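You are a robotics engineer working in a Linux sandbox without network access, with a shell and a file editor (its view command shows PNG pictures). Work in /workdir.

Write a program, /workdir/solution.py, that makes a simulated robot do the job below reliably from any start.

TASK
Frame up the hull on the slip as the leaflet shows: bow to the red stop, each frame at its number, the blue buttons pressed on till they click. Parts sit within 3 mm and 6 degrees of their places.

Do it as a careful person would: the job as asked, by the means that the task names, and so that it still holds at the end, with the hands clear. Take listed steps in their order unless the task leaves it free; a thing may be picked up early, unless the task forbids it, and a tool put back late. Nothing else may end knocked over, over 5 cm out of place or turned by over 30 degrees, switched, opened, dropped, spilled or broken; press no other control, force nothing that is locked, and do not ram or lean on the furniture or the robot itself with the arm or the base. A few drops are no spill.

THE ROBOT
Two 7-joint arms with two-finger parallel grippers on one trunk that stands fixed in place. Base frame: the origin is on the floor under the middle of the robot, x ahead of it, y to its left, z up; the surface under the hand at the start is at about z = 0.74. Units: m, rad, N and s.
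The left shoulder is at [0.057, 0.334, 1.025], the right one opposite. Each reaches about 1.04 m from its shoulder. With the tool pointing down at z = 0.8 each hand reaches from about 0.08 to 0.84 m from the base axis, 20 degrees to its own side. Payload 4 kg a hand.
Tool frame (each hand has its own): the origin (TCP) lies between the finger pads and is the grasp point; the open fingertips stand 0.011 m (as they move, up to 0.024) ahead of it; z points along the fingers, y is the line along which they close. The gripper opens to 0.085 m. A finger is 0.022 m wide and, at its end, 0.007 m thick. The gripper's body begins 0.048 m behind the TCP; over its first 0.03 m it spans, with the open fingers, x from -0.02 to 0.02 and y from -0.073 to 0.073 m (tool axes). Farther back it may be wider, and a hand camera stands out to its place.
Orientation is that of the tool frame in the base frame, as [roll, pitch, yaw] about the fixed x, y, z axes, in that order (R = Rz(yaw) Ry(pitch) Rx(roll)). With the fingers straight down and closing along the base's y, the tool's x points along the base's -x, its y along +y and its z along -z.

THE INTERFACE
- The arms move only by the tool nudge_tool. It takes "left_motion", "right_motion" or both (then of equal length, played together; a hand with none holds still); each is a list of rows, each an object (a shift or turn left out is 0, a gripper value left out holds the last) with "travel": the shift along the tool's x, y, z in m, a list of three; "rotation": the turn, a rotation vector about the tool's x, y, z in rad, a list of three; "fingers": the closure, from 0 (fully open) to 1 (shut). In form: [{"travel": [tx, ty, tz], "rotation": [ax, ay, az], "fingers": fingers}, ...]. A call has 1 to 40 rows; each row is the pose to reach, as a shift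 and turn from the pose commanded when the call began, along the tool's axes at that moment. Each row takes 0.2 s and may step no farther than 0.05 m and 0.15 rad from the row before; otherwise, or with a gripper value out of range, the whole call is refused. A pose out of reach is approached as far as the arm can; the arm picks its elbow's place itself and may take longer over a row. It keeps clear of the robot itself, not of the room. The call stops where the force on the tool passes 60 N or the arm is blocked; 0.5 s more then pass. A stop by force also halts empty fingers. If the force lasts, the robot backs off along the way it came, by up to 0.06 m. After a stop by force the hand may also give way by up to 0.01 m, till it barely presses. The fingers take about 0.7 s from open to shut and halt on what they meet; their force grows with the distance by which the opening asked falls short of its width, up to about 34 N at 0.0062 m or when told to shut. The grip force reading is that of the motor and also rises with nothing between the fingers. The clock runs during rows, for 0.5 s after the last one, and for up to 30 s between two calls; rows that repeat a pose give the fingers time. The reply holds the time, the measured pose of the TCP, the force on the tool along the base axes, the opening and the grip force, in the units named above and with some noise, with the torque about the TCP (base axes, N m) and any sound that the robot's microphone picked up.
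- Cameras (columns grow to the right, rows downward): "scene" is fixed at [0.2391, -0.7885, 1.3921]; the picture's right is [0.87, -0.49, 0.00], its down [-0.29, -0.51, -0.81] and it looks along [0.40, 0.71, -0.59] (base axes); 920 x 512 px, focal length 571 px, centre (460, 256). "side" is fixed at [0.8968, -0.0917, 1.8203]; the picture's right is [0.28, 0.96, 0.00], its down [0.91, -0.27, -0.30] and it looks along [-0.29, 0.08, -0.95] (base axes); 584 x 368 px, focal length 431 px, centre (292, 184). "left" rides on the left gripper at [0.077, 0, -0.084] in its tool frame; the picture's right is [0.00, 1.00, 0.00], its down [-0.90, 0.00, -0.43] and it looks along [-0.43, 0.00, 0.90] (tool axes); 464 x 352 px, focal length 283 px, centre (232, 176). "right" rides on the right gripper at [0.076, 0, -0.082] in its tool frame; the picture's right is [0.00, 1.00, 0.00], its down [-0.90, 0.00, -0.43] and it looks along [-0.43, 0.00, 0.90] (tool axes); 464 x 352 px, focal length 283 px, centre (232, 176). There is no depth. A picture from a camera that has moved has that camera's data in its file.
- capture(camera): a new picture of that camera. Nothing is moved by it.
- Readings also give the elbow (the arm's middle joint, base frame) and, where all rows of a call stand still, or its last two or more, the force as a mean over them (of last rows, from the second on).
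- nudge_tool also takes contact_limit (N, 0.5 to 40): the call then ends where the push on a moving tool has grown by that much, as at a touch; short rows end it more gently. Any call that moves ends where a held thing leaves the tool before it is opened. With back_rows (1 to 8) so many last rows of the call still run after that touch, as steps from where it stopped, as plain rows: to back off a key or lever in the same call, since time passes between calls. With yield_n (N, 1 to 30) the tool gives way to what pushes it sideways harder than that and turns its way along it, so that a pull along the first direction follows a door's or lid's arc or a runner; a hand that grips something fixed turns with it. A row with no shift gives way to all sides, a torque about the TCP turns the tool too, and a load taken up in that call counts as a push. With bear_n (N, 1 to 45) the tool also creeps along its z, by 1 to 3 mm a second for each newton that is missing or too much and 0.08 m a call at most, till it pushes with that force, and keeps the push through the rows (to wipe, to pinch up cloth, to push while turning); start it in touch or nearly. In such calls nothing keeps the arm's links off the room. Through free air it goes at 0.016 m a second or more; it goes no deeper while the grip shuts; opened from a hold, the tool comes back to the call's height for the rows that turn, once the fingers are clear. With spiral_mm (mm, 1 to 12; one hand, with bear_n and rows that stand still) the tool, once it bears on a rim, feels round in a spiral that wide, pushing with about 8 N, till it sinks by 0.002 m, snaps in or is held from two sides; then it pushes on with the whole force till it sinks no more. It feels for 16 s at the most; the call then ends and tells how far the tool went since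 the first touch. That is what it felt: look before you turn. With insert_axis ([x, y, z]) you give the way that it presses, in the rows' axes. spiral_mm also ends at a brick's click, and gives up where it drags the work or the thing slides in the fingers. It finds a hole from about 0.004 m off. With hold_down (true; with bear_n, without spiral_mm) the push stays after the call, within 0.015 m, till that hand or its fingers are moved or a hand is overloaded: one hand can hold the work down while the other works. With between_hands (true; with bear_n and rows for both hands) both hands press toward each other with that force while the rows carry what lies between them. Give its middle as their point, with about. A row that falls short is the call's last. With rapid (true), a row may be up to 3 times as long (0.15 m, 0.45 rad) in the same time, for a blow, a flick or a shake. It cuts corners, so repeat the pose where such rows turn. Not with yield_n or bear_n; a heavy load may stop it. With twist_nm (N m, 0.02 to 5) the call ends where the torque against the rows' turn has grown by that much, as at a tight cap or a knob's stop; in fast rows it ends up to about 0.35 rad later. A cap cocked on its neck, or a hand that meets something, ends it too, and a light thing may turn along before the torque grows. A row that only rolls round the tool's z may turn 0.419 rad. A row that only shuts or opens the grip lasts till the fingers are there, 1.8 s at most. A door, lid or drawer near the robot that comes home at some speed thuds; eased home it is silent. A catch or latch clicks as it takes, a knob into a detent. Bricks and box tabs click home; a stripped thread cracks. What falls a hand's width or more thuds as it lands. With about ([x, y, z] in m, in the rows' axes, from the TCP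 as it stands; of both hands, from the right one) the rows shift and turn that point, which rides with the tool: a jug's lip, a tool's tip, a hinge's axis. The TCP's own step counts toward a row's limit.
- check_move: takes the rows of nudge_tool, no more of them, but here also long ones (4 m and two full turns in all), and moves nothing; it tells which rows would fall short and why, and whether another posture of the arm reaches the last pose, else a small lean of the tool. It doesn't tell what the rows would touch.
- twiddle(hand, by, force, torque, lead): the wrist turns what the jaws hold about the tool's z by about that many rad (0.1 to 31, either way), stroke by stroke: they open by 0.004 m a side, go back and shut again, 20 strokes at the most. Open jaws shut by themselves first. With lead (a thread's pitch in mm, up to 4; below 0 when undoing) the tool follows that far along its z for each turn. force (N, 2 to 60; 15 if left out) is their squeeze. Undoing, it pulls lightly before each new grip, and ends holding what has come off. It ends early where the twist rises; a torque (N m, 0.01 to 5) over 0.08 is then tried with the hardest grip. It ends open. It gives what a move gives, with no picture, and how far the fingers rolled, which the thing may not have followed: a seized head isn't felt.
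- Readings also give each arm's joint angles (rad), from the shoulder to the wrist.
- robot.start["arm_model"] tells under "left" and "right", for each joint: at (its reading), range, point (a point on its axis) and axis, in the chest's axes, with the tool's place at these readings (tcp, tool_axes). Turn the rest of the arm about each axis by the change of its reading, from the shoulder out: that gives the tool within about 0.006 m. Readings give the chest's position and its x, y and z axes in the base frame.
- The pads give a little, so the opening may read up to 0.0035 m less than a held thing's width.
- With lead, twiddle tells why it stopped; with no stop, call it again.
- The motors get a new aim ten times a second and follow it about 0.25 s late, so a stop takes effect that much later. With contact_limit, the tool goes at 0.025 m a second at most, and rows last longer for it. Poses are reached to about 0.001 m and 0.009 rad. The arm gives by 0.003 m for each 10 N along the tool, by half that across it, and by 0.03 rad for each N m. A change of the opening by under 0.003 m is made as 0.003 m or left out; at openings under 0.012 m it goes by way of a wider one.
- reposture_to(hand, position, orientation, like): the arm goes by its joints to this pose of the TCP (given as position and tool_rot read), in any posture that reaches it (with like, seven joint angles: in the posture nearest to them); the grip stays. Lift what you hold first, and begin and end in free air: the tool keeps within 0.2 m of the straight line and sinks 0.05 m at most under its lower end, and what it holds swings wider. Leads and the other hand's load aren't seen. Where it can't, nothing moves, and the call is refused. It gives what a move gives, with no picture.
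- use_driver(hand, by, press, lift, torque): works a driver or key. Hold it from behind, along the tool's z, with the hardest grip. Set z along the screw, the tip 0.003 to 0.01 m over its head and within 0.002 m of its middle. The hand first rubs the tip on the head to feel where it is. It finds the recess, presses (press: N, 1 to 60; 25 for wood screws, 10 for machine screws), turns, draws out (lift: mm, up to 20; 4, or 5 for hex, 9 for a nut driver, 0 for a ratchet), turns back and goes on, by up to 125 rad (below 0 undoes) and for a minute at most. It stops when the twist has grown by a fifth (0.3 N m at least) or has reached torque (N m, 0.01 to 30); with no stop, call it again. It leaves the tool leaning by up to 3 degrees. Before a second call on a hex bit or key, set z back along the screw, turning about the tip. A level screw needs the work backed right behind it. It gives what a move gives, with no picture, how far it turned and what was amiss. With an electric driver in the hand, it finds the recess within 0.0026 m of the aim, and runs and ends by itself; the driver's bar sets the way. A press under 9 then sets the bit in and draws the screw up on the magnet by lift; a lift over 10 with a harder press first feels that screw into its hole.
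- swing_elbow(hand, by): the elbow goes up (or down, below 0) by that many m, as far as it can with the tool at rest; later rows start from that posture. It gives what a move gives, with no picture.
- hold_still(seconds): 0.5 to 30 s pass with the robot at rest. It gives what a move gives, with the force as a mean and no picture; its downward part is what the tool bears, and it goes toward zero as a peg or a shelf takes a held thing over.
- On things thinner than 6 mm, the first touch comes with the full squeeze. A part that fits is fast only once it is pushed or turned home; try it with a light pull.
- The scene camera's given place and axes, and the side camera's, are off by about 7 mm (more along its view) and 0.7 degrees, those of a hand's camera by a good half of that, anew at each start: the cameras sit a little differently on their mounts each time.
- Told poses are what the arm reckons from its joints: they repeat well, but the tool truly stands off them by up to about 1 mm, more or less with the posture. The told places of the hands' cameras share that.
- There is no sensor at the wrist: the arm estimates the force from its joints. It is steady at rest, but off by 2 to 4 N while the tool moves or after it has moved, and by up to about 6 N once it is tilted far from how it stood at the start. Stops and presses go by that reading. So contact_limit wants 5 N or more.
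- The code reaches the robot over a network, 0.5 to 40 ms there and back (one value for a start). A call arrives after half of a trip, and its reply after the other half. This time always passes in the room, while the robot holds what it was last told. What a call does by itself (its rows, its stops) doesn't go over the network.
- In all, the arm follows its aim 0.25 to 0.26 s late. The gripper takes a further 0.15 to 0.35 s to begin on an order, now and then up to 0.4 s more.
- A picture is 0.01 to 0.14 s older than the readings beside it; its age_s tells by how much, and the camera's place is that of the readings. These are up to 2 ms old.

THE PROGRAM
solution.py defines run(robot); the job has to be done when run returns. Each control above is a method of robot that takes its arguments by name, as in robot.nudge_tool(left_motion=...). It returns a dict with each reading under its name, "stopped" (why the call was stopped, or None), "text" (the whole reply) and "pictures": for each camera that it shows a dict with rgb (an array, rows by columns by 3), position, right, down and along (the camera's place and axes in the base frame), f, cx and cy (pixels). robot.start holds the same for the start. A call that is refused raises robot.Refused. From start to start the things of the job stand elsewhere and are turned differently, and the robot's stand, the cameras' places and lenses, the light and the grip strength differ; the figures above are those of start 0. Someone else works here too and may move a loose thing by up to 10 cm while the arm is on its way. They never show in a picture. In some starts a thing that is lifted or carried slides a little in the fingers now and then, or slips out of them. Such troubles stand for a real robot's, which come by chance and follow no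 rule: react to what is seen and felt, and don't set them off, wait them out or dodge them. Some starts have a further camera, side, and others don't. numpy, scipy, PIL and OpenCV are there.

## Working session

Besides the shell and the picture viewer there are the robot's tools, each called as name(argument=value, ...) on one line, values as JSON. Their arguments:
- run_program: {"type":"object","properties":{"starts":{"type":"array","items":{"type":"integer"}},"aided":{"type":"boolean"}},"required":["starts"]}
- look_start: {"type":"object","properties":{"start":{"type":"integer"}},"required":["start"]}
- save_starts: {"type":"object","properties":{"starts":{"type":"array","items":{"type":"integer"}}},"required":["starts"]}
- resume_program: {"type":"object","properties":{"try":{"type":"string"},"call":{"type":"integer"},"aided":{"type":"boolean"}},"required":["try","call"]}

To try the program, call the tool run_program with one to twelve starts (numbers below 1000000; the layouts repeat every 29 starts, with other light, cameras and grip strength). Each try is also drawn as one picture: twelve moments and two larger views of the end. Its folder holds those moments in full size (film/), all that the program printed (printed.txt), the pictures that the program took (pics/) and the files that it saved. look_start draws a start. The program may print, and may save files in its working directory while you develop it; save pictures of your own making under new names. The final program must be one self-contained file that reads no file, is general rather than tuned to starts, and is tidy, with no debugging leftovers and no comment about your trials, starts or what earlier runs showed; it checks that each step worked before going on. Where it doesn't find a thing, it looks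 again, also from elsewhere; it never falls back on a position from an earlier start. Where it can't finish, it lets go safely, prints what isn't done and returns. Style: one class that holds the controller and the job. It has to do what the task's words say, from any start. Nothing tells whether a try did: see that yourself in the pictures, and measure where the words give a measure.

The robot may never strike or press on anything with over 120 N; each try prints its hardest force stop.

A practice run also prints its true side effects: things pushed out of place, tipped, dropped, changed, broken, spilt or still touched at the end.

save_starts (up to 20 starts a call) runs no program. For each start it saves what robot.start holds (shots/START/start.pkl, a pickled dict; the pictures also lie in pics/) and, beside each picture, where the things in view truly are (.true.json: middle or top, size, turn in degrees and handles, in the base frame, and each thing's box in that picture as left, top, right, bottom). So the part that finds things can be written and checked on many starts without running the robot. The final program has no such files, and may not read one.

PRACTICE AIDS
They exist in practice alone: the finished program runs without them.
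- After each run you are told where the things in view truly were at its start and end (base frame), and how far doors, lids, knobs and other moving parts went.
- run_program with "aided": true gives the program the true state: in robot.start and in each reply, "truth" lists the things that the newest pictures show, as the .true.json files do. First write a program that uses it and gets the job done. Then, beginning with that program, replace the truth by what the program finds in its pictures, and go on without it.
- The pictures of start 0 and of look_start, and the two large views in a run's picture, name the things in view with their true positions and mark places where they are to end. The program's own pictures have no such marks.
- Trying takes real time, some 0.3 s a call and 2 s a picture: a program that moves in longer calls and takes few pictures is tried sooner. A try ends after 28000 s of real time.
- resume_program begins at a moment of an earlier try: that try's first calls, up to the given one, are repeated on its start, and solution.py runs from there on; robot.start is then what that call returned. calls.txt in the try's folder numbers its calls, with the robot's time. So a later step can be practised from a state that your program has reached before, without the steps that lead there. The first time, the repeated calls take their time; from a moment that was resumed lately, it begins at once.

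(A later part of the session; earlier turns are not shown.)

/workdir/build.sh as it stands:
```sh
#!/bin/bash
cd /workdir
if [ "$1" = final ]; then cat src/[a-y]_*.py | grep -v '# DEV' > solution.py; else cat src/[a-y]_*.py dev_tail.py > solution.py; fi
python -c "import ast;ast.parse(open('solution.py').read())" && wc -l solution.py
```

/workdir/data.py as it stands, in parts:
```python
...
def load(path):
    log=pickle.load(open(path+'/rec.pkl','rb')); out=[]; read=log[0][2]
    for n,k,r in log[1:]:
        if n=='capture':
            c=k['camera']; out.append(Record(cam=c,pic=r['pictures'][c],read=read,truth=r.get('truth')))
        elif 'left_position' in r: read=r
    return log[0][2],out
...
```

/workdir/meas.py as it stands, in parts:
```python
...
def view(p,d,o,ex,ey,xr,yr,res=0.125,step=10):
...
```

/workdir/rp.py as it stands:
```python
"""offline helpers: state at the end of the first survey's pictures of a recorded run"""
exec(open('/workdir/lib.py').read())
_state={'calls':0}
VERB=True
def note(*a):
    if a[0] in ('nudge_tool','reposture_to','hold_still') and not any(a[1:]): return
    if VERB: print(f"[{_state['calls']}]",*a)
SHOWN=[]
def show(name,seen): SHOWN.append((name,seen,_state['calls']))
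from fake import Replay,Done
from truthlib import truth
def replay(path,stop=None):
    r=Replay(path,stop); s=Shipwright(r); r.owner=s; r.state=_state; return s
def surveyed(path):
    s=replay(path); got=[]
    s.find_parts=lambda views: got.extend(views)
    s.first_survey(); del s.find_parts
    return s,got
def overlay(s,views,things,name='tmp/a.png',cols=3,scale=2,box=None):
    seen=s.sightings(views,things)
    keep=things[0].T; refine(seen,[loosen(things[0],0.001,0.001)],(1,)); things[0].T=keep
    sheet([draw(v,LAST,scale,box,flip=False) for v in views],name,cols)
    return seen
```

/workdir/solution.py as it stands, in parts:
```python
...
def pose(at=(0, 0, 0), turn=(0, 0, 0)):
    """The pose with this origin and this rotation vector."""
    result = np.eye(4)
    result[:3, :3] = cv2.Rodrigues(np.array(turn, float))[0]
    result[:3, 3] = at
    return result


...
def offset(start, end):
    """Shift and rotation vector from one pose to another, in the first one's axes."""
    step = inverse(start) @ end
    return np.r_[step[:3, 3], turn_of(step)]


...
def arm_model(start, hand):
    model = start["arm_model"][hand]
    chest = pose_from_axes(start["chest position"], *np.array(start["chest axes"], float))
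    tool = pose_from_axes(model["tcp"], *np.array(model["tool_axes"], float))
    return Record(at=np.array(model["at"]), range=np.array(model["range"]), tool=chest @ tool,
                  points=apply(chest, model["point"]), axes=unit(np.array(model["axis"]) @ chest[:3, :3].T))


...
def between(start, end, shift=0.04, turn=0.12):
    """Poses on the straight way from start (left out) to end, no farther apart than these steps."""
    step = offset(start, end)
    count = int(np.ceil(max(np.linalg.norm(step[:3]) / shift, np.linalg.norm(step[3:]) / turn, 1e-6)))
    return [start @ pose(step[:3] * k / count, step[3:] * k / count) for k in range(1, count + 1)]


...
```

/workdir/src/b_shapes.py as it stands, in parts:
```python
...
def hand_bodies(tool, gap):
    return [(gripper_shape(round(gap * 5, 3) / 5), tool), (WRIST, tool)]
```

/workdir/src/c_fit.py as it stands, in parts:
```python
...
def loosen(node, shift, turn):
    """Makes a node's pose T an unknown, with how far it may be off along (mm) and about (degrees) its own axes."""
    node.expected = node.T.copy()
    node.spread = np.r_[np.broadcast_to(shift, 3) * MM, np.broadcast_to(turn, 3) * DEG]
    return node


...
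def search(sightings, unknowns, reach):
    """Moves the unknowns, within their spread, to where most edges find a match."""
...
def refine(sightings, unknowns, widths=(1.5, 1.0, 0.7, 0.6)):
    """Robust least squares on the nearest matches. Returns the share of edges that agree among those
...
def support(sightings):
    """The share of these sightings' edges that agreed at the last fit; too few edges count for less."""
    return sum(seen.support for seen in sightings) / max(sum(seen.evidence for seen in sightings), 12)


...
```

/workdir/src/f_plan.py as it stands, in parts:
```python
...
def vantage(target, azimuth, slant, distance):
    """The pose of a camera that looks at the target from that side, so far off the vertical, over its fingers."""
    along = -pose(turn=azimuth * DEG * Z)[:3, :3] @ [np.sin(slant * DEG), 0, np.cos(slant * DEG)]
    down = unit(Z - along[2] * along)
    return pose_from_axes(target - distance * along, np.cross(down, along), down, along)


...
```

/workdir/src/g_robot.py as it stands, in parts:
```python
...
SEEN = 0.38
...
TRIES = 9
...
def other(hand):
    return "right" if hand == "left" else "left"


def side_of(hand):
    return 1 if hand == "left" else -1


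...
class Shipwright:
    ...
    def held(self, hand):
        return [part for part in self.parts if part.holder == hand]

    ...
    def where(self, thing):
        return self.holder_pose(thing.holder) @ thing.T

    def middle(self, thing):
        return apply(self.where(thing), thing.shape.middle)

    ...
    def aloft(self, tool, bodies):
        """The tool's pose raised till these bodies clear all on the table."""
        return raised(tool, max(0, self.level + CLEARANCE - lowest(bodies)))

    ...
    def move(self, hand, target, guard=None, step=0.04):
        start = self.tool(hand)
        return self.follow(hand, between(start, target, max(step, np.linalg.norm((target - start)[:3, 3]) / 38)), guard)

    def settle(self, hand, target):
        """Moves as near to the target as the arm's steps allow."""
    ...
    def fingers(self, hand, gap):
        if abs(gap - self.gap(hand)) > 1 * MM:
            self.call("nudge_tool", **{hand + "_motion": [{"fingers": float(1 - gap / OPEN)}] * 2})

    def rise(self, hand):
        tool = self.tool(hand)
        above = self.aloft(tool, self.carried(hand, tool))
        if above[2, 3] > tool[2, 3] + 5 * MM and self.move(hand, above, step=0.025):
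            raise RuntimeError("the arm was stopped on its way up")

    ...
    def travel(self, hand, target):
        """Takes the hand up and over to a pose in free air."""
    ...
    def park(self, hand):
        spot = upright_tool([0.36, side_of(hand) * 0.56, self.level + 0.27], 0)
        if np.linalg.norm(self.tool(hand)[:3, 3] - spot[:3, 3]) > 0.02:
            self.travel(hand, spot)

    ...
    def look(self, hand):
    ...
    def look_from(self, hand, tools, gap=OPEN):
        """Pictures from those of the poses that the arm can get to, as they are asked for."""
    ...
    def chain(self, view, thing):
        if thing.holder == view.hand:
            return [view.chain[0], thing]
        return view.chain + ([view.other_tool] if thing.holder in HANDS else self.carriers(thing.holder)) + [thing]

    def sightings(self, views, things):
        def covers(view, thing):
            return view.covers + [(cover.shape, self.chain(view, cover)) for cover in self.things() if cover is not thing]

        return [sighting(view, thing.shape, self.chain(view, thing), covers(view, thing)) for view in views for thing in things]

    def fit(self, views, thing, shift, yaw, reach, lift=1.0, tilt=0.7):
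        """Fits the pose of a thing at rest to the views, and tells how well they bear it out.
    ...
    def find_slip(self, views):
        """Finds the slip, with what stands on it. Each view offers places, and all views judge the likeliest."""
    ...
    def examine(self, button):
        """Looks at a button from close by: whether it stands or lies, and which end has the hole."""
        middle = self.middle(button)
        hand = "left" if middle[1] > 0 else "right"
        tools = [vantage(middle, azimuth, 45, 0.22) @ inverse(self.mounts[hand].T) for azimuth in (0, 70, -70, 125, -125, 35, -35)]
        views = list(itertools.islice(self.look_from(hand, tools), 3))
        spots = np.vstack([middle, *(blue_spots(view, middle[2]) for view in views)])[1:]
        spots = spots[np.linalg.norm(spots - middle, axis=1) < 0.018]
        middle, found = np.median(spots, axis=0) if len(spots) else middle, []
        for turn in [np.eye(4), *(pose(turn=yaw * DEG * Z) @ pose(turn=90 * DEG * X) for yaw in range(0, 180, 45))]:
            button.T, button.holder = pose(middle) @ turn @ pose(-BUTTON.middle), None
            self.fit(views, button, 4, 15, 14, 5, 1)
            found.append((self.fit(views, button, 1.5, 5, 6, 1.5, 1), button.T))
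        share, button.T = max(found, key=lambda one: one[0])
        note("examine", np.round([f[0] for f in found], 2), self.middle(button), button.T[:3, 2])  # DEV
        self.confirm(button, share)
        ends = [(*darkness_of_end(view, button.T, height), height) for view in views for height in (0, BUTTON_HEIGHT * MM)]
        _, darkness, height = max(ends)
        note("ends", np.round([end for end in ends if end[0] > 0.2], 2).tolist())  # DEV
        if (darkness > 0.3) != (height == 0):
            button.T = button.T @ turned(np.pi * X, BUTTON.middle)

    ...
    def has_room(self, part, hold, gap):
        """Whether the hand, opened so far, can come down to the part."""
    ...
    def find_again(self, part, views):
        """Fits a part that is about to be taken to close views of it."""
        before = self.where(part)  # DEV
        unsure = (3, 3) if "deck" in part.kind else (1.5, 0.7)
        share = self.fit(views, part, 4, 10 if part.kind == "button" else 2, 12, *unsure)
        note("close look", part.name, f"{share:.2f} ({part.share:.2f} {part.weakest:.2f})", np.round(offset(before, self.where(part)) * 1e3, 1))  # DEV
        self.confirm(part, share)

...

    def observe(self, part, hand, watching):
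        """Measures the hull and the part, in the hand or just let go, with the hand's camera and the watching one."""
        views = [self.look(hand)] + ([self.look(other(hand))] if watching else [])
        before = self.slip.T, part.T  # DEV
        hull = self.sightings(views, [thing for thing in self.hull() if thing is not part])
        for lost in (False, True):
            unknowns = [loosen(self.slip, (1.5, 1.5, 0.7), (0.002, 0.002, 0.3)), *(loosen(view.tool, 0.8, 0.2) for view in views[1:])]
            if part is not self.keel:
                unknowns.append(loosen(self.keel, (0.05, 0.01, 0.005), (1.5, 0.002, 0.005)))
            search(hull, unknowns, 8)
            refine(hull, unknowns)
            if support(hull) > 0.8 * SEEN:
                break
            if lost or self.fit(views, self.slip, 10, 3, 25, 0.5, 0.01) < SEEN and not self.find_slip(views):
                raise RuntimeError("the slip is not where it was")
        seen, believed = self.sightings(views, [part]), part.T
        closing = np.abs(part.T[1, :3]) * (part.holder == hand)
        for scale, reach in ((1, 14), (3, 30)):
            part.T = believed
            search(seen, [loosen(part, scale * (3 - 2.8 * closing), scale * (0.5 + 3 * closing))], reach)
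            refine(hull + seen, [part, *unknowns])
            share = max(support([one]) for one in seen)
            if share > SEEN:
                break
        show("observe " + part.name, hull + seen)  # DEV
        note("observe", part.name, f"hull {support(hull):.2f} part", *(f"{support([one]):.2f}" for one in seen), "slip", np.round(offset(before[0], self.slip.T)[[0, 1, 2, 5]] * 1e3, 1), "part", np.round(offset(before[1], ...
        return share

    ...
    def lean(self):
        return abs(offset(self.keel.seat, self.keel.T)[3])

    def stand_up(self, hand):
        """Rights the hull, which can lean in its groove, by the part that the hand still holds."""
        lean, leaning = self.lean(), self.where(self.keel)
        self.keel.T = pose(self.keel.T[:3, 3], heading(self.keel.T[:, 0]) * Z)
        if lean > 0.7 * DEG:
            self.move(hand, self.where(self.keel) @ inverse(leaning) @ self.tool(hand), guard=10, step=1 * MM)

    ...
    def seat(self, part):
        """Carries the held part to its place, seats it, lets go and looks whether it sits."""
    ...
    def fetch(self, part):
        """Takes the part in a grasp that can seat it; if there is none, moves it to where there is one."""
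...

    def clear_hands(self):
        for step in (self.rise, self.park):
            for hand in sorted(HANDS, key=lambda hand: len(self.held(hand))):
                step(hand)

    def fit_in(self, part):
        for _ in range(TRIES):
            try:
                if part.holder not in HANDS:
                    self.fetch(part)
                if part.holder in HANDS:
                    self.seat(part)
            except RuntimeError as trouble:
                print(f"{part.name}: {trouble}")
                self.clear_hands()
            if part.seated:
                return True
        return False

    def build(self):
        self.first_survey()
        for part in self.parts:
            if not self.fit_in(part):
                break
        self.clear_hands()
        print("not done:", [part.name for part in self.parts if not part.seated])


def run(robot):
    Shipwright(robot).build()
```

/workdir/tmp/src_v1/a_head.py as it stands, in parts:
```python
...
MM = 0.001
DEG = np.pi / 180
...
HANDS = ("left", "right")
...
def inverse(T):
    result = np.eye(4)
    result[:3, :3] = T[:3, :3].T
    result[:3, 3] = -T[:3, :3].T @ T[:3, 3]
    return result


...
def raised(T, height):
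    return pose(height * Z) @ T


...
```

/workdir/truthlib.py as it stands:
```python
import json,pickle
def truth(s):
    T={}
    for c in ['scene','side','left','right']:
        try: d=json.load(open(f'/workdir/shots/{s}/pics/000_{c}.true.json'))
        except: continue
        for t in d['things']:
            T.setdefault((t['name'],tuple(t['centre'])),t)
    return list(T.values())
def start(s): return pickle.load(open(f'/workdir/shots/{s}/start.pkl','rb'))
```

View /workdir/runs/013_start5/film.png

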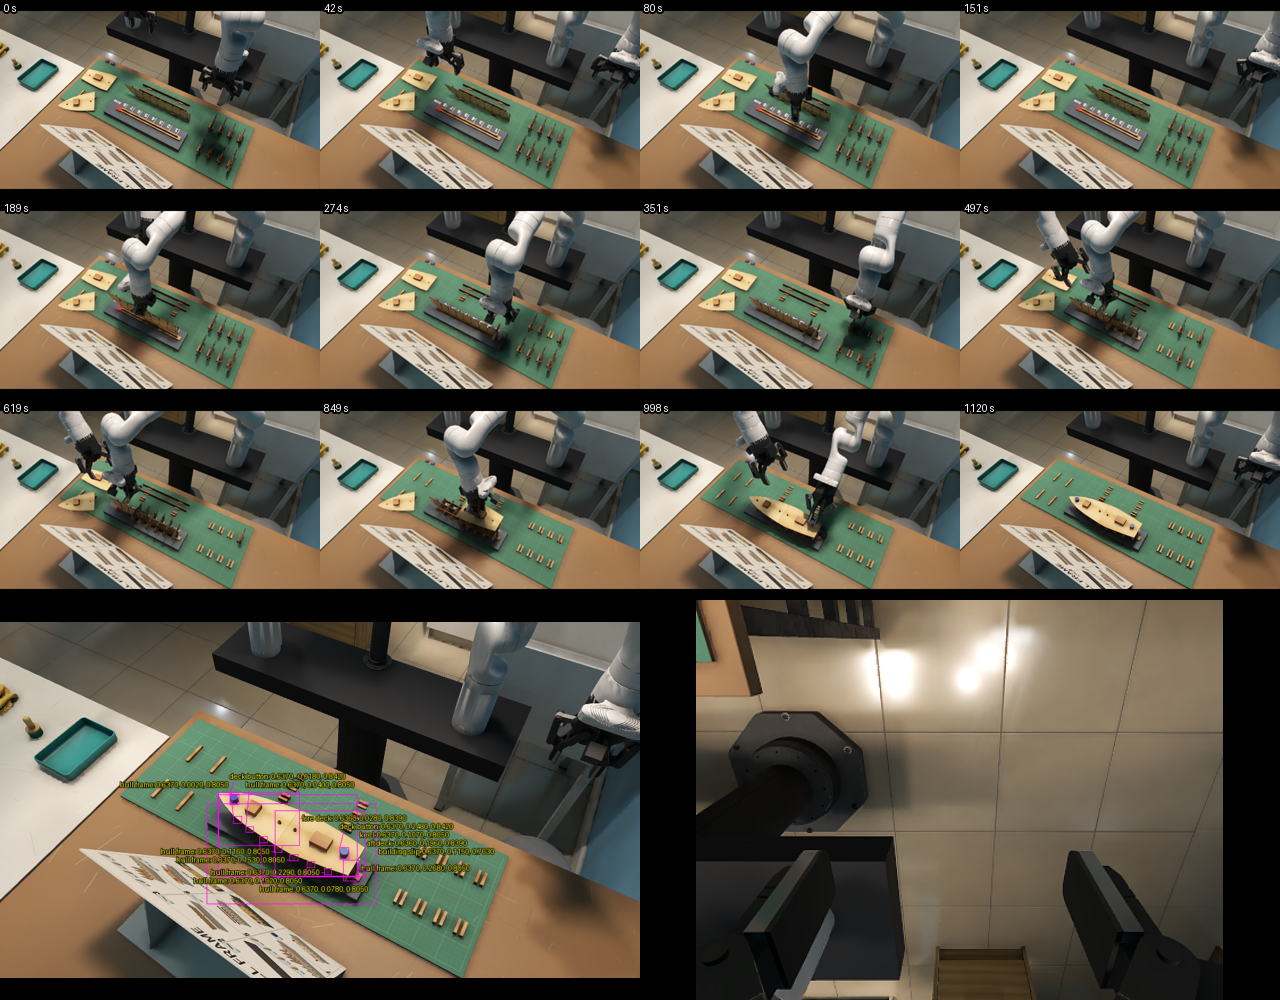

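```bash
cd /workdir && python - <<'EOF'
p='src/g_robot.py'; s=open(p).read()
a=s.index('    def clear_hands(self):'); b=s.index('def run(robot):')
s=s[:a]+'''    def clear_hands(self):
        for step in (self.rise, self.park):
            for hand in sorted(HANDS, key=lambda hand: len(self.held(hand))):
                self.attempt(step, hand)

    def attempt(self, step, *arguments):
        """Runs a step and tells whether it got to its end."""
        try:
            step(*arguments)
        except (RuntimeError, np.linalg.LinAlgError) as trouble:
            print(" ".join([step.__name__, *(getattr(one, "name", one) for one in arguments)]) + f": {trouble}")
            return False
        return True

    def fit_in(self, part):
        if part.holder not in HANDS:
            self.fetch(part)
        if part.holder in HANDS:
            self.seat(part)

    def straighten(self, part):
        """Takes hold of a seated part to right the hull by it."""
        holds = sorted(self.holds(part, self.where(part)), key=lambda hold: hold.cost)
        hold = next((hold for hold in holds if self.has_room(part, hold, hold.grasp.opening)), None)
        if hold is None:
            raise RuntimeError("no hand can get at it")
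        self.park(other(hold.hand))
        self.travel(hold.hand, self.aloft(hold.tool, hand_bodies(hold.tool, 0)))
        self.fingers(hold.hand, hold.grasp.opening)
        self.settle(hold.hand, raised(hold.tool, 0.025))
        if not self.move(hold.hand, hold.tool, guard=7, step=4 * MM):
            self.fingers(hold.hand, 0)
            self.stand_up(hold.hand)
            self.fingers(hold.hand, hold.grasp.opening)
        self.rise(hold.hand)

    def inspect(self):
        """Looks the finished hull over from several sides and rights it if it leans."""
        for _ in range(3):
            views = []
            for hand in HANDS:
                spot = self.middle(self.keel) + 0.05 * side_of(hand) * Y
                cameras = [vantage(spot, side_of(hand) * azimuth, 52, 0.3) for azimuth in (60, 0, 120, 90, 30)]
                views += itertools.islice(self.look_from(hand, [camera @ inverse(self.mounts[hand].T) for camera in cameras]), 2)
            self.measure_hull(views, self.sightings(views, self.hull()))
            note("inspect", f"lean {self.lean() / DEG:.1f}", *(f"{support(self.measure_hull(views, self.sightings(views, [part]), 0)):.2f}" for part in []))  # DEV
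            if self.lean() < 1.2 * DEG:
                return
            self.straighten(next(part for part in self.parts if part.kind == "aft deck"))
        raise RuntimeError("the hull still leans")

    def persist(self, step, *arguments, until=lambda: True):
        """Repeats a step till it has worked, with the hands cleared after each trouble."""
        for _ in range(TRIES):
            if not self.attempt(step, *arguments):
                self.clear_hands()
            elif until():
                return True
        return False

    def build(self):
        done = (self.persist(self.first_survey)
                and all(self.persist(self.fit_in, part, until=lambda: part.seated) for part in self.parts)
                and self.attempt(self.inspect))
        for part in self.held("left") + self.held("right"):
            self.attempt(self.put_away, part)
        self.clear_hands()
        missing = [part.name for part in self.parts if not part.seated] or ["the last check"]
        print("The hull is framed up." if done else "Not done: " + ", ".join(missing))


'''+s[b:]
a=s.index('    def observe(self, part, hand, watching):'); b=s.index('        seen, believed = self.sightings(views, [part]), part.T')
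s=s[:a]+'''    def measure_hull(self, views, hull):
        """Fits the slip, and the hull's lean in it, to these sightings. Returns the unknowns of that fit."""
        for lost in (False, True):
            unknowns = [loosen(self.slip, (1.5, 1.5, 0.7), (0.002, 0.002, 0.3)), *(loosen(view.tool, 0.8, 0.2) for view in views[1:])]
            if self.keel.seated:
                unknowns.append(loosen(self.keel, (0.05, 0.01, 0.005), (1.5, 0.002, 0.005)))
            search(hull, unknowns, 8)
            refine(hull, unknowns)
            if support(hull) > 0.8 * SEEN:
                return unknowns
            if lost or self.fit(views, self.slip, 10, 3, 25, 0.5, 0.01) < SEEN and not self.find_slip(views):
                raise RuntimeError("the slip is not where it was")

    def observe(self, part, hand, watching):
        """Measures the hull and the part, in the hand or just let go, with the hand's camera and the watching one."""
        views = [self.look(hand)] + ([self.look(other(hand))] if watching else [])
        before = self.slip.T, part.T  # DEV
        hull = self.sightings(views, [thing for thing in self.hull() if thing is not part])
        unknowns = self.measure_hull(views, hull)
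'''+s[b:]
s=s.replace('''            note("inspect", f"lean {self.lean() / DEG:.1f}", *(f"{support(self.measure_hull(views, self.sightings(views, [part]), 0)):.2f}" for part in []))  # DEV
''','''            note("inspect", f"lean {self.lean() / DEG:.1f}", *(f"{thing.name}:{support([one for one in seen if one.chain[-1] is thing]):.2f}" for thing in self.hull()))  # DEV
            show("inspect", seen)  # DEV
''').replace('''            self.measure_hull(views, self.sightings(views, self.hull()))
''','''            seen = self.sightings(views, self.hull())
            self.measure_hull(views, seen)
''')
s=s.replace('''            self.fit(views, button, 4, 15, 14, 5, 1)
            found.append((self.fit(views, button, 1.5, 5, 6, 1.5, 1), button.T))''','''            self.fit(views, button, 4, 15, 14, 5, 0.2)
            found.append((self.fit(views, button, 1.5, 5, 6, 1.5, 0.2), button.T))''')
s=s.replace('''        unsure = (3, 3) if "deck" in part.kind else (1.5, 0.7)''','''        unsure = (3, 3) if "deck" in part.kind else (1.5, 0.2 if part.kind == "button" else 0.7)''')
open(p,'w').write(s)
EOF
./build.sh
```

```text
1785 solution.py
```

run_program(starts=[38,76,114,151])

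```text
start 38: the program ran to its end; ended at 969 s after 516 calls; force stops 0; side effects: fore deck is still touched; picture: runs/014_start38/film.png
truly, at the start (base frame, m): building slip middle [0.614, 0.086, 0.763], turned 90.0 degrees; keel middle [0.479, 0.062, 0.785], turned -90.0 degrees; hull frame middle [0.453, 0.414, 0.773], turned -90.0 degrees; hull frame middle [0.577, 0.371, 0.773], turned -90.0 degrees; hull frame middle [0.453, 0.328, 0.773], turned -90.0 degrees; hull frame middle [0.577, 0.457, 0.773], turned -90.0 degrees; hull frame middle [0.577, 0.328, 0.773], turned -90.0 degrees; hull frame middle [0.453, 0.371, 0.773], turned -90.0 degrees; hull frame middle [0.577, 0.414, 0.773], turned -90.0 degrees; hull frame middle [0.453, 0.457, 0.773], turned -90.0 degrees; stringer middle [0.333, 0.312, 0.742], turned 101.0 degrees; stringer middle [0.439, 0.07, 0.756], turned -90.0 degrees; aft deck middle [0.473, -0.253, 0.765], turned -90.0 degrees; fore deck middle [0.603, -0.257, 0.765], turned -90.0 degrees; deck button middle [0.357, -0.188, 0.748], turned 92.0 degrees; deck button middle [0.356, -0.316, 0.747], turned -4.0 degrees
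truly, at the end (base frame, m): building slip middle [0.614, 0.086, 0.763], turned 90.0 degrees; keel middle [0.614, 0.094, 0.805], turned 90.0 degrees; hull frame middle [0.615, -0.066, 0.805], turned -90.0 degrees; hull frame middle [0.614, -0.028, 0.805], turned -90.0 degrees; hull frame middle [0.614, 0.01, 0.805], turned -90.0 degrees; hull frame middle [0.614, 0.048, 0.805], turned -90.0 degrees; hull frame middle [0.614, 0.086, 0.805], turned -90.0 degrees; hull frame middle [0.614, 0.124, 0.805], turned -90.0 degrees; hull frame middle [0.614, 0.162, 0.805], turned -90.0 degrees; hull frame middle [0.613, 0.2, 0.805], turned -90.0 degrees; stringer middle [0.638, 0.067, 0.822], turned -90.0 degrees; stringer middle [0.59, 0.066, 0.822], turned -90.0 degrees; aft deck middle [0.614, 0.004, 0.839], turned 90.0 degrees; fore deck middle [0.359, -0.56, 0.992], turned -180.0 degrees; deck button middle [0.357, -0.188, 0.748], turned 92.0 degrees; deck button middle [0.356, -0.316, 0.747], turned -4.0 degrees
ft ['fore deck', 'aft button', 'fore button']
                                                                                                                                                                                                                                                                                                                                                                                                                                                                                                                                                                                                                                                                                                                                                                                                                                                                                                                                                                                                                                                                                                                                                                                                                                                                                                                                                                            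                                                                                                                                                                                                                                                                                                                                                                                                                                                                                                                                                                                                                                                                                                                                                                                                                                                                                                                                                                                                                                                                                                                                                                      END

start 76: the program ran to its end; ended at 1367 s after 708 calls; force stops 0; side effects: none; picture: runs/014_start76/film.png
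truly, at the start (base frame, m): building slip middle [0.576, -0.057, 0.763], turned -90.0 degrees; keel middle [0.429, -0.088, 0.785], turned -90.0 degrees; hull frame middle [0.403, 0.264, 0.773], turned -90.0 degrees; hull frame middle [0.527, 0.221, 0.773], turned -90.0 degrees; hull frame middle [0.403, 0.178, 0.773], turned -90.0 degrees; hull frame middle [0.527, 0.307, 0.773], turned -90.0 degrees; hull frame middle [0.527, 0.178, 0.773], turned -90.0 degrees; hull frame middle [0.403, 0.221, 0.773], turned -90.0 degrees; hull frame middle [0.527, 0.264, 0.773], turned -90.0 degrees; hull frame middle [0.403, 0.307, 0.773], turned -90.0 degrees; stringer middle [0.338, -0.112, 0.756], turned 89.0 degrees; stringer middle [0.389, -0.08, 0.756], turned -90.0 degrees; aft deck middle [0.423, -0.403, 0.765], turned -90.0 degrees; fore deck middle [0.604, -0.43, 0.761], turned -50.0 degrees; deck button middle [0.297, -0.45, 0.748], turned 85.0 degrees; deck button middle [0.3, -0.476, 0.748], turned -94.0 degrees
truly, at the end (base frame, m): building slip middle [0.576, -0.057, 0.763], turned -90.0 degrees; keel middle [0.576, -0.065, 0.805], turned -90.0 degrees; hull frame middle [0.576, 0.095, 0.805], turned -90.0 degrees; hull frame middle [0.576, 0.057, 0.805], turned -88.0 degrees; hull frame middle [0.576, 0.019, 0.805], turned -88.0 degrees; hull frame middle [0.576, -0.019, 0.805], turned -88.0 degrees; hull frame middle [0.576, -0.057, 0.805], turned -88.0 degrees; hull frame middle [0.576, -0.095, 0.805], turned -89.0 degrees; hull frame middle [0.576, -0.133, 0.805], turned -88.0 degrees; hull frame middle [0.576, -0.171, 0.805], turned 90.0 degrees; stringer middle [0.599, -0.037, 0.822], turned 90.0 degrees; aft deck middle [0.575, 0.024, 0.839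], turned -90.0 degrees; fore deck middle [0.576, -0.146, 0.839], turned -90.0 degrees; deck button middle [0.297, -0.45, 0.748], turned 85.0 degrees; deck button middle [0.3, -0.476, 0.748], turned -94.0 degrees; tray middle [0.56, -0.71, 0.755], turned -90.0 degrees
 calls 708 left ['aft button', 'fore button']
                                                                                                                                                                                                                                                                                                                                                                                                                                                                                                                                                                                                                                                                                                                                                                                                                                                                                                                                                                                                                                                                                                                                                                                                                                                                                                                                                                                                                                                                                                                                                                                                                                                                                                                                                                                                                                                                                                                                                                                                                                                                                                                                                                     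                                                                                                                                                                                                                                                                                                                                                                             END

start 114: the program ran to its end; ended at 1255 s after 671 calls; force stops 0; side effects: none; picture: runs/014_start114/film.png
truly, at the start (base frame, m): building slip middle [0.587, 0.065, 0.763], turned -90.0 degrees; keel middle [0.479, 0.062, 0.785], turned -90.0 degrees; hull frame middle [0.453, 0.414, 0.773], turned -90.0 degrees; hull frame middle [0.577, 0.371, 0.773], turned -90.0 degrees; hull frame middle [0.453, 0.328, 0.773], turned -90.0 degrees; hull frame middle [0.577, 0.457, 0.773], turned -90.0 degrees; hull frame middle [0.577, 0.328, 0.773], turned -90.0 degrees; hull frame middle [0.453, 0.371, 0.773], turned -90.0 degrees; hull frame middle [0.577, 0.414, 0.773], turned -90.0 degrees; hull frame middle [0.453, 0.457, 0.773], turned -90.0 degrees; stringer middle [0.355, 0.023, 0.748], turned -89.0 degrees; stringer middle [0.439, 0.07, 0.756], turned -90.0 degrees; aft deck middle [0.473, -0.253, 0.765], turned -90.0 degrees; fore deck middle [0.636, -0.326, 0.763], turned -170.0 degrees; deck button middle [0.357, -0.179, 0.748], turned -93.0 degrees; deck button middle [0.375, -0.316, 0.755], turned -160.0 degrees
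truly, at the end (base frame, m): building slip middle [0.587, 0.065, 0.763], turned -90.0 degrees; keel middle [0.587, 0.057, 0.805], turned -90.0 degrees; hull frame middle [0.587, 0.217, 0.805], turned -90.0 degrees; hull frame middle [0.587, 0.179, 0.805], turned -90.0 degrees; hull frame middle [0.587, 0.141, 0.805], turned -90.0 degrees; hull frame middle [0.587, 0.103, 0.805], turned -90.0 degrees; hull frame middle [0.587, 0.065, 0.805], turned -90.0 degrees; hull frame middle [0.587, 0.027, 0.805], turned -90.0 degrees; hull frame middle [0.587, -0.011, 0.805], turned -90.0 degrees; hull frame middle [0.587, -0.049, 0.805], turned -90.0 degrees; stringer middle [0.563, 0.084, 0.822], turned -90.0 degrees; stringer middle [0.611, 0.084, 0.822], turned -90.0 degrees; aft deck middle [0.586, 0.146, 0.839], turned -90.0 degrees; fore deck middle [0.587, -0.023, 0.839], turned -90.0 degrees; deck button middle [0.587, 0.198, 0.842], turned 73.0 degrees; deck button middle [0.587, -0.068, 0.842], turned -122.0 degrees
e hull is framed up.
cpu 92 calls 671 left []
                                                                                                                                                                                                                                                                                                                                                                                                                                                                                                                                                                                                                                                                                                                                                                                                                                                                                                                                                                                                                                                                                                                                                                                                                                                                                                                                                                    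                                                                                                                                                                                                                                                                                                                                                                                                                                                                                                                                                                                                                                                                                                                                                                                                                                                                                                                                                                                                                                                                                                                                                                              END

start 151: the program ran to its end; ended at 1112 s after 597 calls; force stops 0; side effects: deck button is still touched; picture: runs/014_start151/film.png
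truly, at the start (base frame, m): building slip middle [0.487, -0.035, 0.763], turned -90.0 degrees; keel middle [0.379, -0.038, 0.785], turned -90.0 degrees; hull frame middle [0.353, 0.314, 0.773], turned -90.0 degrees; hull frame middle [0.477, 0.271, 0.773], turned -90.0 degrees; hull frame middle [0.353, 0.228, 0.773], turned -90.0 degrees; hull frame middle [0.477, 0.357, 0.773], turned -90.0 degrees; hull frame middle [0.477, 0.228, 0.773], turned -90.0 degrees; hull frame middle [0.353, 0.271, 0.773], turned -90.0 degrees; hull frame middle [0.477, 0.314, 0.773], turned -90.0 degrees; hull frame middle [0.353, 0.357, 0.773], turned -90.0 degrees; stringer middle [0.278, -0.091, 0.756], turned 94.0 degrees; stringer middle [0.339, -0.03, 0.756], turned -90.0 degrees; aft deck middle [0.373, -0.353, 0.765], turned -90.0 degrees; fore deck middle [0.536, -0.366, 0.765], turned 120.0 degrees; deck button middle [0.273, -0.305, 0.755], turned 86.0 degrees; deck button middle [0.331, -0.474, 0.748], turned -178.0 degrees
truly, at the end (base frame, m): building slip middle [0.487, -0.035, 0.763], turned -90.0 degrees; keel middle [0.487, -0.042, 0.805], turned -90.0 degrees; hull frame middle [0.487, 0.118, 0.805], turned -90.0 degrees; hull frame middle [0.487, 0.08, 0.805], turned -90.0 degrees; hull frame middle [0.487, 0.042, 0.805], turned -91.0 degrees; hull frame middle [0.487, 0.004, 0.805], turned -90.0 degrees; hull frame middle [0.487, -0.034, 0.805], turned -90.0 degrees; hull frame middle [0.487, -0.073, 0.805], turned -90.0 degrees; hull frame middle [0.487, -0.111, 0.805], turned -90.0 degrees; hull frame middle [0.487, -0.148, 0.805], turned -90.0 degrees; stringer middle [0.463, -0.015, 0.822], turned 90.0 degrees; stringer middle [0.511, -0.015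, 0.822], turned -90.0 degrees; aft deck middle [0.487, 0.047, 0.839], turned -90.0 degrees; fore deck middle [0.488, -0.122, 0.839], turned -90.0 degrees; deck button middle [0.487, 0.099, 0.842], turned 101.0 degrees; deck button middle [0.358, -0.56, 0.995], turned -19.0 degrees
 button
cpu 75 calls 597 left ['fore button']
                                                                                                                                                                                                                                                                                                                                                                                                                                                                                                                                                                                                                                                                                                                                                                                                                                                                                                                                                                                                                                                                                                                                                                                                                                                                                                                                                                                                                                                                                                                                                                                                                                                                                                                                                                                                                                                                                                                                                                                                                                                                                                                                                       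                                                                                                                                                                                                                                                                                                                                                                                           END
```

```bash
cd /workdir; cat > lg.sh <<'EOF'
#!/bin/bash
# lg.sh run : the unusual lines of a run's log
grep -vE "found (frame|keel|aft deck|fore deck)|aimed|lowered|pinched|close look|observe|identify|seated (keel|frame)|===== (keel|frame)|^ *(END)?$|\] (slip|mat) " runs/$1/printed.txt | cut -c1-${2:-190}
EOF
chmod +x lg.sh; for r in 38 76 151; do echo "#### $r"; ./lg.sh 014_start$r | head -70; done
```

```text
#### 38
[44] calibration 0.74 [0.614 0.086 0.768] [-1.941 -0.595  2.362 -3.245  0.02  -0.077] [-5.39   0.164 -2.809  6.305 -0.552  2.999]
[44]   found port stringer 0.60 [0.439 0.07  0.756] [ 1.2  1.  89.9]
[44]   found starboard stringer 0.68 [0.334 0.312 0.744] [60.7 74.1 79.4]
[44]   found aft button 4.0 [ 0.357 -0.187  0.752]
[44]   found fore button 2.0 [ 0.356 -0.317  0.752]
[71] nudge_tool stopped in row 5 (left hand): the force on the tool changed by as much as was asked; the commanded pose now lies on the row's line, as far along as the tool got 
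[79] nudge_tool stopped in row 7 (left hand): the force on the tool changed by as much as was asked; the commanded pose now lies on the row's line, as far along as the tool got 
[370] ===== port stringer left cost 0.1 715.9
[403] seated port stringer 0.64 1.5 mm 0.3 deg
[405] ===== starboard stringer right cost 1.1 773.7
[426] hand over 0.09 0.82
[448] seated starboard stringer 0.67 0.7 mm 1.1 deg
[449] ===== aft deck right cost 0.0 867.3
[483] seated aft deck 0.84 1.2 mm 1.0 deg
[485] ===== fore deck right cost 0.9 936.3
fit_in fore deck: reposture_to was refused: it found no way there; nothing moved
fit_in fore deck: reposture_to was refused: it found no way there; nothing moved
fit_in fore deck: reposture_to was refused: it found no way there; nothing moved
fit_in fore deck: reposture_to was refused: it found no way there; nothing moved
fit_in fore deck: reposture_to was refused: it found no way there; nothing moved
fit_in fore deck: reposture_to was refused: it found no way there; nothing moved
fit_in fore deck: reposture_to was refused: it found no way there; nothing moved
fit_in fore deck: reposture_to was refused: it found no way there; nothing moved
fit_in fore deck: reposture_to was refused: it found no way there; nothing moved
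put_away fore deck: there is no place to set it down
Not done: fore deck, aft button, fore button
cpu 83 calls 516 left ['fore deck', 'aft button', 'fore button']
#### 76
[44] calibration 0.77 [ 0.576 -0.057  0.768] [ 1.141  1.86  -2.06   4.219 -1.806 -5.825] [-3.032  1.489 -2.592  1.706 -0.583  0.846]
[44]   found port stringer 0.70 [ 0.338 -0.112  0.756] [ 0.2  0.6 89.2]
[44]   found starboard stringer 0.63 [ 0.389 -0.08   0.755] [ 0.5  0.9 90.1]
[44]   found aft button 3.0 [ 0.298 -0.451  0.752]
[44]   found fore button 2.0 [ 0.301 -0.475  0.752]
[364] ===== port stringer right cost 0.0 721.2
[402] seated port stringer 0.71 1.3 mm 0.9 deg
[403] ===== starboard stringer left cost 0.1 793.4
[439] seated starboard stringer 0.72 0.7 mm 0.3 deg
[441] ===== aft deck right cost 0.0 863.6
[477] seated aft deck 0.73 1.0 mm 0.7 deg
[479] ===== fore deck right cost 0.8 923.7
[511] seated fore deck 0.83 0.8 mm 0.1 deg
[524] examine [ 0.14 -0.07  0.14  0.14  0.14] [ 0.297 -0.451  0.748] [ 0.998 -0.066 -0.001]
fit_in aft button: it is not where it was
[537] examine [ 0.11 -0.11 -0.07  0.09  0.08] [ 0.299 -0.476  0.746] [ 0.004 -0.     1.   ]
fit_in aft button: it is not where it was
[558]   found aft button 3.0 [ 0.298 -0.45   0.752]
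[558]   found fore button 2.0 [ 0.301 -0.475  0.752]
[569] examine [ 0.09 -0.08  0.12  0.12 -0.32] [ 0.297 -0.451  0.748] [ 0.997 -0.078  0.001]
fit_in aft button: it is not where it was
[582] examine [ 0.09 -0.05 -0.04  0.08 -0.34] [ 0.299 -0.476  0.746] [0.003 0.    1.   ]
fit_in aft button: it is not where it was
[603]   found aft button 1.0 [0.188 0.377 0.752]
[603]   found fore button 3.0 [ 0.298 -0.45   0.752]
[615] examine [-1.09 -1.08 -1.09 -1.09 -1.08] [0.183 0.373 0.749] [0.714 0.7   0.   ]
fit_in aft button: it is not where it was
[628] examine [ 0.08 -0.09  0.18  0.17 -0.18] [ 0.297 -0.451  0.748] [ 0.996 -0.084 -0.003]
fit_in aft button: it is not where it was
[649]   found aft button 1.0 [0.227 0.348 0.752]
[649]   found fore button 1.0 [0.185 0.364 0.752]
[661] examine [-1.15 -1.16 -1.16 -1.15 -1.16] [0.234 0.349 0.753] [ 0.997 -0.071 -0.   ]
fit_in aft button: it is not where it was
[674] examine [-1.1  -1.08 -1.09 -1.09 -1.08] [0.187 0.366 0.757] [-0.017 -1.    -0.   ]
fit_in aft button: it is not where it was
[695]   found aft button 3.0 [ 0.298 -0.45   0.752]
[695]   found fore button 2.0 [ 0.301 -0.475  0.752]
[706] examine [ 0.12 -0.06  0.1   0.1  -0.32] [ 0.296 -0.451  0.746] [0.002 0.002 1.   ]
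fit_in aft button: it is not where it was
Not done: aft button, fore button
cpu 74 calls 708 left ['aft button', 'fore button']
#### 151
[44] calibration 0.78 [ 0.487 -0.035  0.768] [-0.115 -1.35  10.871  8.09  -4.217 -6.111] [ 1.289  1.447  1.796  1.394  3.386 -7.918]
[44]   found port stringer 0.71 [ 0.338 -0.03   0.755] [ 0.2  0.4 90.1]
[44]   found starboard stringer 0.65 [ 0.278 -0.091  0.755] [ 0.3  0.6 94. ]
[44]   found aft button 2.0 [ 0.271 -0.304  0.752]
[44]   found fore button 2.0 [ 0.331 -0.474  0.752]
[355] ===== port stringer left cost 0.0 695.4
[390] seated port stringer 0.65 1.0 mm 0.2 deg
[393] ===== starboard stringer left cost 0.1 758.1
[428] seated starboard stringer 0.76 0.7 mm 0.4 deg
[430] ===== aft deck right cost 0.0 817.7
[466] seated aft deck 0.78 0.5 mm 0.2 deg
[468] ===== fore deck right cost 0.7 879.1
[499] seated fore deck 0.77 0.8 mm 0.1 deg
[513] examine [ 0.73  0.25  0.08  0.17 -0.  ] [ 0.273 -0.305  0.755] [0.002 0.002 1.   ]
[513] ends [[0.69, -0.0, 0.02], [0.68, 0.0, 0.02], [0.68, -0.01, 0.02]]
[513] ===== aft button left cost 0.7 954.4
[542] nudge_tool None snap
[542] pressed 5 1
[550] seated aft button 0.73 0.6 mm 2.3 deg
[563] examine [ 0.28  0.58 -0.08  0.07 -0.16] [ 0.33  -0.474  0.749] [ 0.034 -0.999 -0.007]
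[563] ends [[0.63, 0.57, 0.0], [0.64, 0.05, 0.02]]
[563] ===== fore button right cost 1.5 1046.3
fit_in fore button: reposture_to was refused: it found no way there; nothing moved
fit_in fore button: reposture_to was refused: it found no way there; nothing moved
fit_in fore button: reposture_to was refused: it found no way there; nothing moved
fit_in fore button: reposture_to was refused: it found no way there; nothing moved
fit_in fore button: reposture_to was refused: it found no way there; nothing moved
fit_in fore button: reposture_to was refused: it found no way there; nothing moved
fit_in fore button: reposture_to was refused: it found no way there; nothing moved
fit_in fore button: reposture_to was refused: it found no way there; nothing moved
fit_in fore button: reposture_to was refused: it found no way there; nothing moved
put_away fore button: reposture_to was refused: it found no way there; nothing moved
Not done: fore button
cpu 75 calls 597 left ['fore button']
```

```bash
cd /workdir && sed -n '/===== keel/,/===== frame 1/p' runs/014_start38/printed.txt | cut -c1-180; cat > t19.py <<'EOF'
exec(open('rp.py').read())
for r in sys.argv[1:]:
    log=pickle.load(open(f'runs/{r}/rec.pkl','rb')); last=None; n=0
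    for i,(name,kw,res) in enumerate(log):
        if 'refused' in res and n<3:
            h=kw['hand']; n+=1
            print(r,i,name,h,'from',last[h+'_position'],last[h+'_joint angles'],'\n    to',np.round(kw['position'],3),np.round(kw['like'],2),'other',last[other(h)+'_position'],res['refused'])
        if 'left_position' in res: last=res
print(np.array(log[0][2]['arm_model']['right']['range']))
EOF
python t19.py 014_start38 014_start151
```

```text
[44] ===== keel left cost 0.0 122.1
[55] close look keel 0.60 (0.60 0.57) [ 0.4  0.6 -0.1  5.6 -3.4  1.8]
[58] close look keel 0.61 (0.61 0.57) [-0.  -0.1 -0.1 -1.  -1.1  0.7]
[60] pinched 0.004 [0.5, -1.9, 1.7] [ 0.3  0.1 -0.3  3.8 -0.4  1.3]
[68] observe keel hull 0.73 part 0.58 0.72 slip [-0.4 -0.1  0.   1.9] part [-0.3  0.  -0.2 -2.1  4.7 -0.9] keel 
[70] aimed [ 0.2 -0.5 13.9] [-1.7 -4.2 -3.4]
[71] nudge_tool stopped in row 5 (left hand): the force on the tool changed by as much as was asked; the commanded pose now lies on the row's line, as far along as the tool got 
[71] lowered [ 0.4 -0.5 13.9] [1.2, -0.7, -0.4]
[73] observe keel hull 0.69 part 0.43 0.74 slip [-0.1 -0.3 -0.  -0.6] part [  1.9   0.6 -13.1   5.6  -2.4  -3.5] keel 
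[76] observe keel hull 0.71 part 0.51 0.73 slip [ 0.2  0.1 -0.1 -1.5] part [-0.5  0.4  0.   5.1  9.8 -2.1] keel 
[78] aimed [-0.1 -0.1 14.2] [-1.9  2.4 -0.8]
[79] nudge_tool stopped in row 7 (left hand): the force on the tool changed by as much as was asked; the commanded pose now lies on the row's line, as far along as the tool got 
[79] lowered [-0.3  0.1  9. ] [0.7, 0.5, 0.2]
[81] observe keel hull 0.70 part 0.53 0.73 slip [-0.1 -0.1 -0.4  0.9] part [-0.8 -0.3 -0.5  3.2 11.9  2.9] keel 
[84] observe keel hull 0.73 part 0.53 0.71 slip [-0.1  0.   0.4  1. ] part [ -0.   -0.8  -0.  -13.3   0.4  -0.2] keel 
[89] aimed [ 0.8 -0.8 13.2] [ 2.3  0.1 -1.9]
[90] lowered [-0.1  0.1  0.5] [1.3, 0.6, 4.2]
[95] observe keel hull 0.69 part 0.50 0.72 slip [ 0.2  0.2 -0.3 -1.5] part [-0.1  1.   0.5  0.  -1.9  4.8] keel 
[95] seated keel 0.72 1.7 mm 0.3 deg
[97] ===== frame 1 left cost 0.8 233.1
014_start38 507 reposture_to right from [0.5235, -0.2454, 0.9454] [0.4, 0.581, -0.044, 1.484, 0.424, 1.286, 0.969] 
    to [0.615 0.163 0.914] [ 0.58  1.01  0.    0.72 -0.38  1.21 -2.05] other [0.36, 0.5599, 1.018] it found no way there; nothing moved
014_start38 509 reposture_to right from [0.3596, -0.56, 1.019] [-0.654, 0.199, 0.0, 1.726, 0.003, 1.216, 0.654] 
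    to [0.615 0.163 0.914] [ 0.58  1.01  0.    0.72 -0.38  1.21 -2.05] other [0.36, 0.5598, 1.0182] it found no way there; nothing moved
014_start38 510 reposture_to right from [0.3596, -0.56, 1.019] [-0.654, 0.199, 0.0, 1.726, 0.003, 1.216, 0.654] 
    to [0.615 0.163 0.914] [ 0.58  1.01  0.    0.72 -0.38  1.21 -2.05] other [0.36, 0.5598, 1.0182] it found no way there; nothing moved
014_start151 585 reposture_to right from [0.4727, -0.1589, 0.9871] [0.918, 0.339, -0.007, 2.033, 1.068, 0.995, -2.171] 
    to [ 0.473 -0.159  0.907] [ 0.92  0.51  0.    2.13 -1.9  -0.88  0.67] other [0.3596, 0.56, 1.0182] it found no way there; nothing moved
014_start151 587 reposture_to right from [0.3594, -0.5602, 1.0181] [-0.658, 0.197, 0.0, 1.731, 0.0, 1.211, 0.653] 
    to [ 0.473 -0.159  0.907] [ 0.92  0.51  0.    2.13 -1.9  -0.88  0.67] other [0.3597, 0.5599, 1.0182] it found no way there; nothing moved
014_start151 588 reposture_to right from [0.3594, -0.5602, 1.0181] [-0.658, 0.197, 0.0, 1.731, 0.0, 1.211, 0.653] 
    to [ 0.473 -0.159  0.907] [ 0.92  0.51  0.    2.13 -1.9  -0.88  0.67] other [0.3597, 0.5599, 1.0182] it found no way there; nothing moved
[[-3.054  3.054]
 [-2.199  2.199]
 [-3.054  3.054]
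 [ 0.035  2.531]
 [-3.054  3.054]
 [-2.042  2.042]
 [-3.054  3.054]]
```

```bash
cd /workdir && sed -n '500,512p' runs/014_start38/calls.txt | cut -c1-200; python - <<'EOF'
import pickle
log=pickle.load(open('runs/014_start38/rec.pkl','rb'))
print(log[507][1])
EOF
cat src/[a-y]_*.py | grep -v '# DEV' > solution.py; cat >> solution.py <<'EOF'
def run(robot):
    np.set_printoptions(suppress=True, linewidth=220, precision=3)
    kw=KW
    def tool():
        return pose(r['right_position'],Rotation.from_euler('xyz',r['right_tool_rot']).as_rotvec())
    r=robot.start
    print(r['right_position'],r['right_joint angles'])
    T=pose(kw['position'],Rotation.from_euler('xyz',kw['orientation']).as_rotvec())
    st=offset(tool(),T)
    try: print(robot.check_move(right_motion=[{'travel':list(st[:3]),'rotation':list(st[3:])}])['text'][:600])
    except Exception as e: print('cm',e)
    for name,d,like in (('nolike',(0,0,0),False),('up',(0,0,0.05),True),('near',(-0.03,-0.03,0),True),('nearer',(-0.06,-0.06,0),True),('again',(0,0,0),True)):
        k=dict(kw); k['position']=list(np.add(kw['position'],d))
        if not like: k.pop('like')
        try:
            r=robot.reposture_to(**k); print(name,'ok',r['right_position'],r['right_joint angles'])
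        except robot.Refused as e: print(name,e)
EOF
python - <<'EOF'
import pickle
log=pickle.load(open('/workdir/runs/014_start38/rec.pkl','rb'))
kw={k:([float(x) for x in v] if isinstance(v,list) else v) for k,v in log[507][1].items()}
s=open('/workdir/solution.py').read().replace('kw=KW','kw='+repr(kw)); open('/workdir/solution.py','w').write(s)
EOF
```

```text
500 956.0 s nudge_tool
501 956.9 s nudge_tool
502 958.6 s nudge_tool
503 960.0 s nudge_tool
504 961.5 s nudge_tool
505 963.2 s nudge_tool
506 964.7 s reposture_to
507 968.2 s reposture_to
{'hand': 'right', 'position': [np.float64(0.6145578803570594), np.float64(0.16291010117911459), np.float64(0.9144339179370722)], 'orientation': [np.float64(3.129279684784986), np.float64(0.4182679763442252), np.float64(-1.5727413941528705)], 'like': [np.float64(0.580191325600028), np.float64(1.0137373427077643), np.float64(2.7115683379541622e-05), np.float64(0.7181130731826704), np.float64(-0.37938974675443893), np.float64(1.205982413906348), np.float64(-2.0499729505384092)]}
```

resume_program(try="014_start38", call=506)

```text
start 38: the program ran to its end; ended at 965 s after 6 calls; force stops 0; side effects: fore deck is still touched; picture: runs/015_start38/film.png
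truly, at the start (base frame, m): building slip middle [0.614, 0.086, 0.763], turned 90.0 degrees; keel middle [0.479, 0.062, 0.785], turned -90.0 degrees; hull frame middle [0.453, 0.414, 0.773], turned -90.0 degrees; hull frame middle [0.577, 0.371, 0.773], turned -90.0 degrees; hull frame middle [0.453, 0.328, 0.773], turned -90.0 degrees; hull frame middle [0.577, 0.457, 0.773], turned -90.0 degrees; hull frame middle [0.577, 0.328, 0.773], turned -90.0 degrees; hull frame middle [0.453, 0.371, 0.773], turned -90.0 degrees; hull frame middle [0.577, 0.414, 0.773], turned -90.0 degrees; hull frame middle [0.453, 0.457, 0.773], turned -90.0 degrees; stringer middle [0.333, 0.312, 0.742], turned 101.0 degrees; stringer middle [0.439, 0.07, 0.756], turned -90.0 degrees; aft deck middle [0.473, -0.253, 0.765], turned -90.0 degrees; fore deck middle [0.603, -0.257, 0.765], turned -90.0 degrees; deck button middle [0.357, -0.188, 0.748], turned 92.0 degrees; deck button middle [0.356, -0.316, 0.747], turned -4.0 degrees
truly, at the end (base frame, m): building slip middle [0.614, 0.086, 0.763], turned 90.0 degrees; keel middle [0.614, 0.094, 0.805], turned 90.0 degrees; hull frame middle [0.615, -0.066, 0.805], turned -90.0 degrees; hull frame middle [0.614, -0.028, 0.805], turned -90.0 degrees; hull frame middle [0.614, 0.01, 0.805], turned -90.0 degrees; hull frame middle [0.614, 0.048, 0.805], turned -90.0 degrees; hull frame middle [0.614, 0.086, 0.805], turned -90.0 degrees; hull frame middle [0.614, 0.124, 0.805], turned -90.0 degrees; hull frame middle [0.614, 0.162, 0.805], turned -90.0 degrees; hull frame middle [0.613, 0.2, 0.805], turned -90.0 degrees; stringer middle [0.638, 0.067, 0.822], turned -90.0 degrees; stringer middle [0.59, 0.066, 0.822], turned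 -90.0 degrees; aft deck middle [0.614, 0.004, 0.839], turned 90.0 degrees; fore deck middle [0.523, -0.257, 0.924], turned -90.0 degrees; deck button middle [0.357, -0.188, 0.748], turned 92.0 degrees; deck button middle [0.356, -0.316, 0.747], turned -4.0 degrees
[0.5231, -0.2455, 0.9456] [0.4, 0.581, -0.044, 1.484, 0.424, 1.286, 0.969]
every row is in reach
nolike it found no way there; nothing moved
up it found no way there; nothing moved
near it found no way there; nothing moved
nearer it found no way there; nothing moved
again it found no way there; nothing moved
```

```bash
cd /workdir && python - <<'EOF'
s=open('/workdir/solution.py').read()
a=s.index("    for name,d,like in (('nolike'")
s=s[:a]+'''    arm=arm_model(pickle.load(open('/workdir/runs/014_start38/rec.pkl','rb'))[0][2],'right') if 0 else None
    T0=tool()
    for frac in (0.25,0.5,0.75,0.9,1):
        t=T0@pose(st[:3]*frac,st[3:]*frac)
        try:
            r=robot.reposture_to(hand='right',position=list(t[:3,3]),orientation=list(Rotation.from_matrix(t[:3,:3]).as_euler('xyz'))); print(frac,'ok',r['right_position'],r['right_joint angles'])
        except robot.Refused as e: print(frac,e,t[:3,3],t[:3,0],t[:3,2])
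    steps=[offset(tool(),w) for w in between(tool(),T)]
    r=robot.nudge_tool(right_motion=[{'travel':list(s[:3]),'rotation':list(s[3:])} for s in steps]); print(r['stopped'],r['right_position'],r['right_joint angles'])
    for d in (0.02,):
        try:
            r=robot.reposture_to(hand='right',position=list(T[:3,3]+d*Z),orientation=kw['orientation']); print(d,'ok',r['right_position'],r['right_joint angles'])
        except robot.Refused as e: print(d,e)
'''
open('/workdir/solution.py','w').write(s)
EOF
```

```text
(no output)
```

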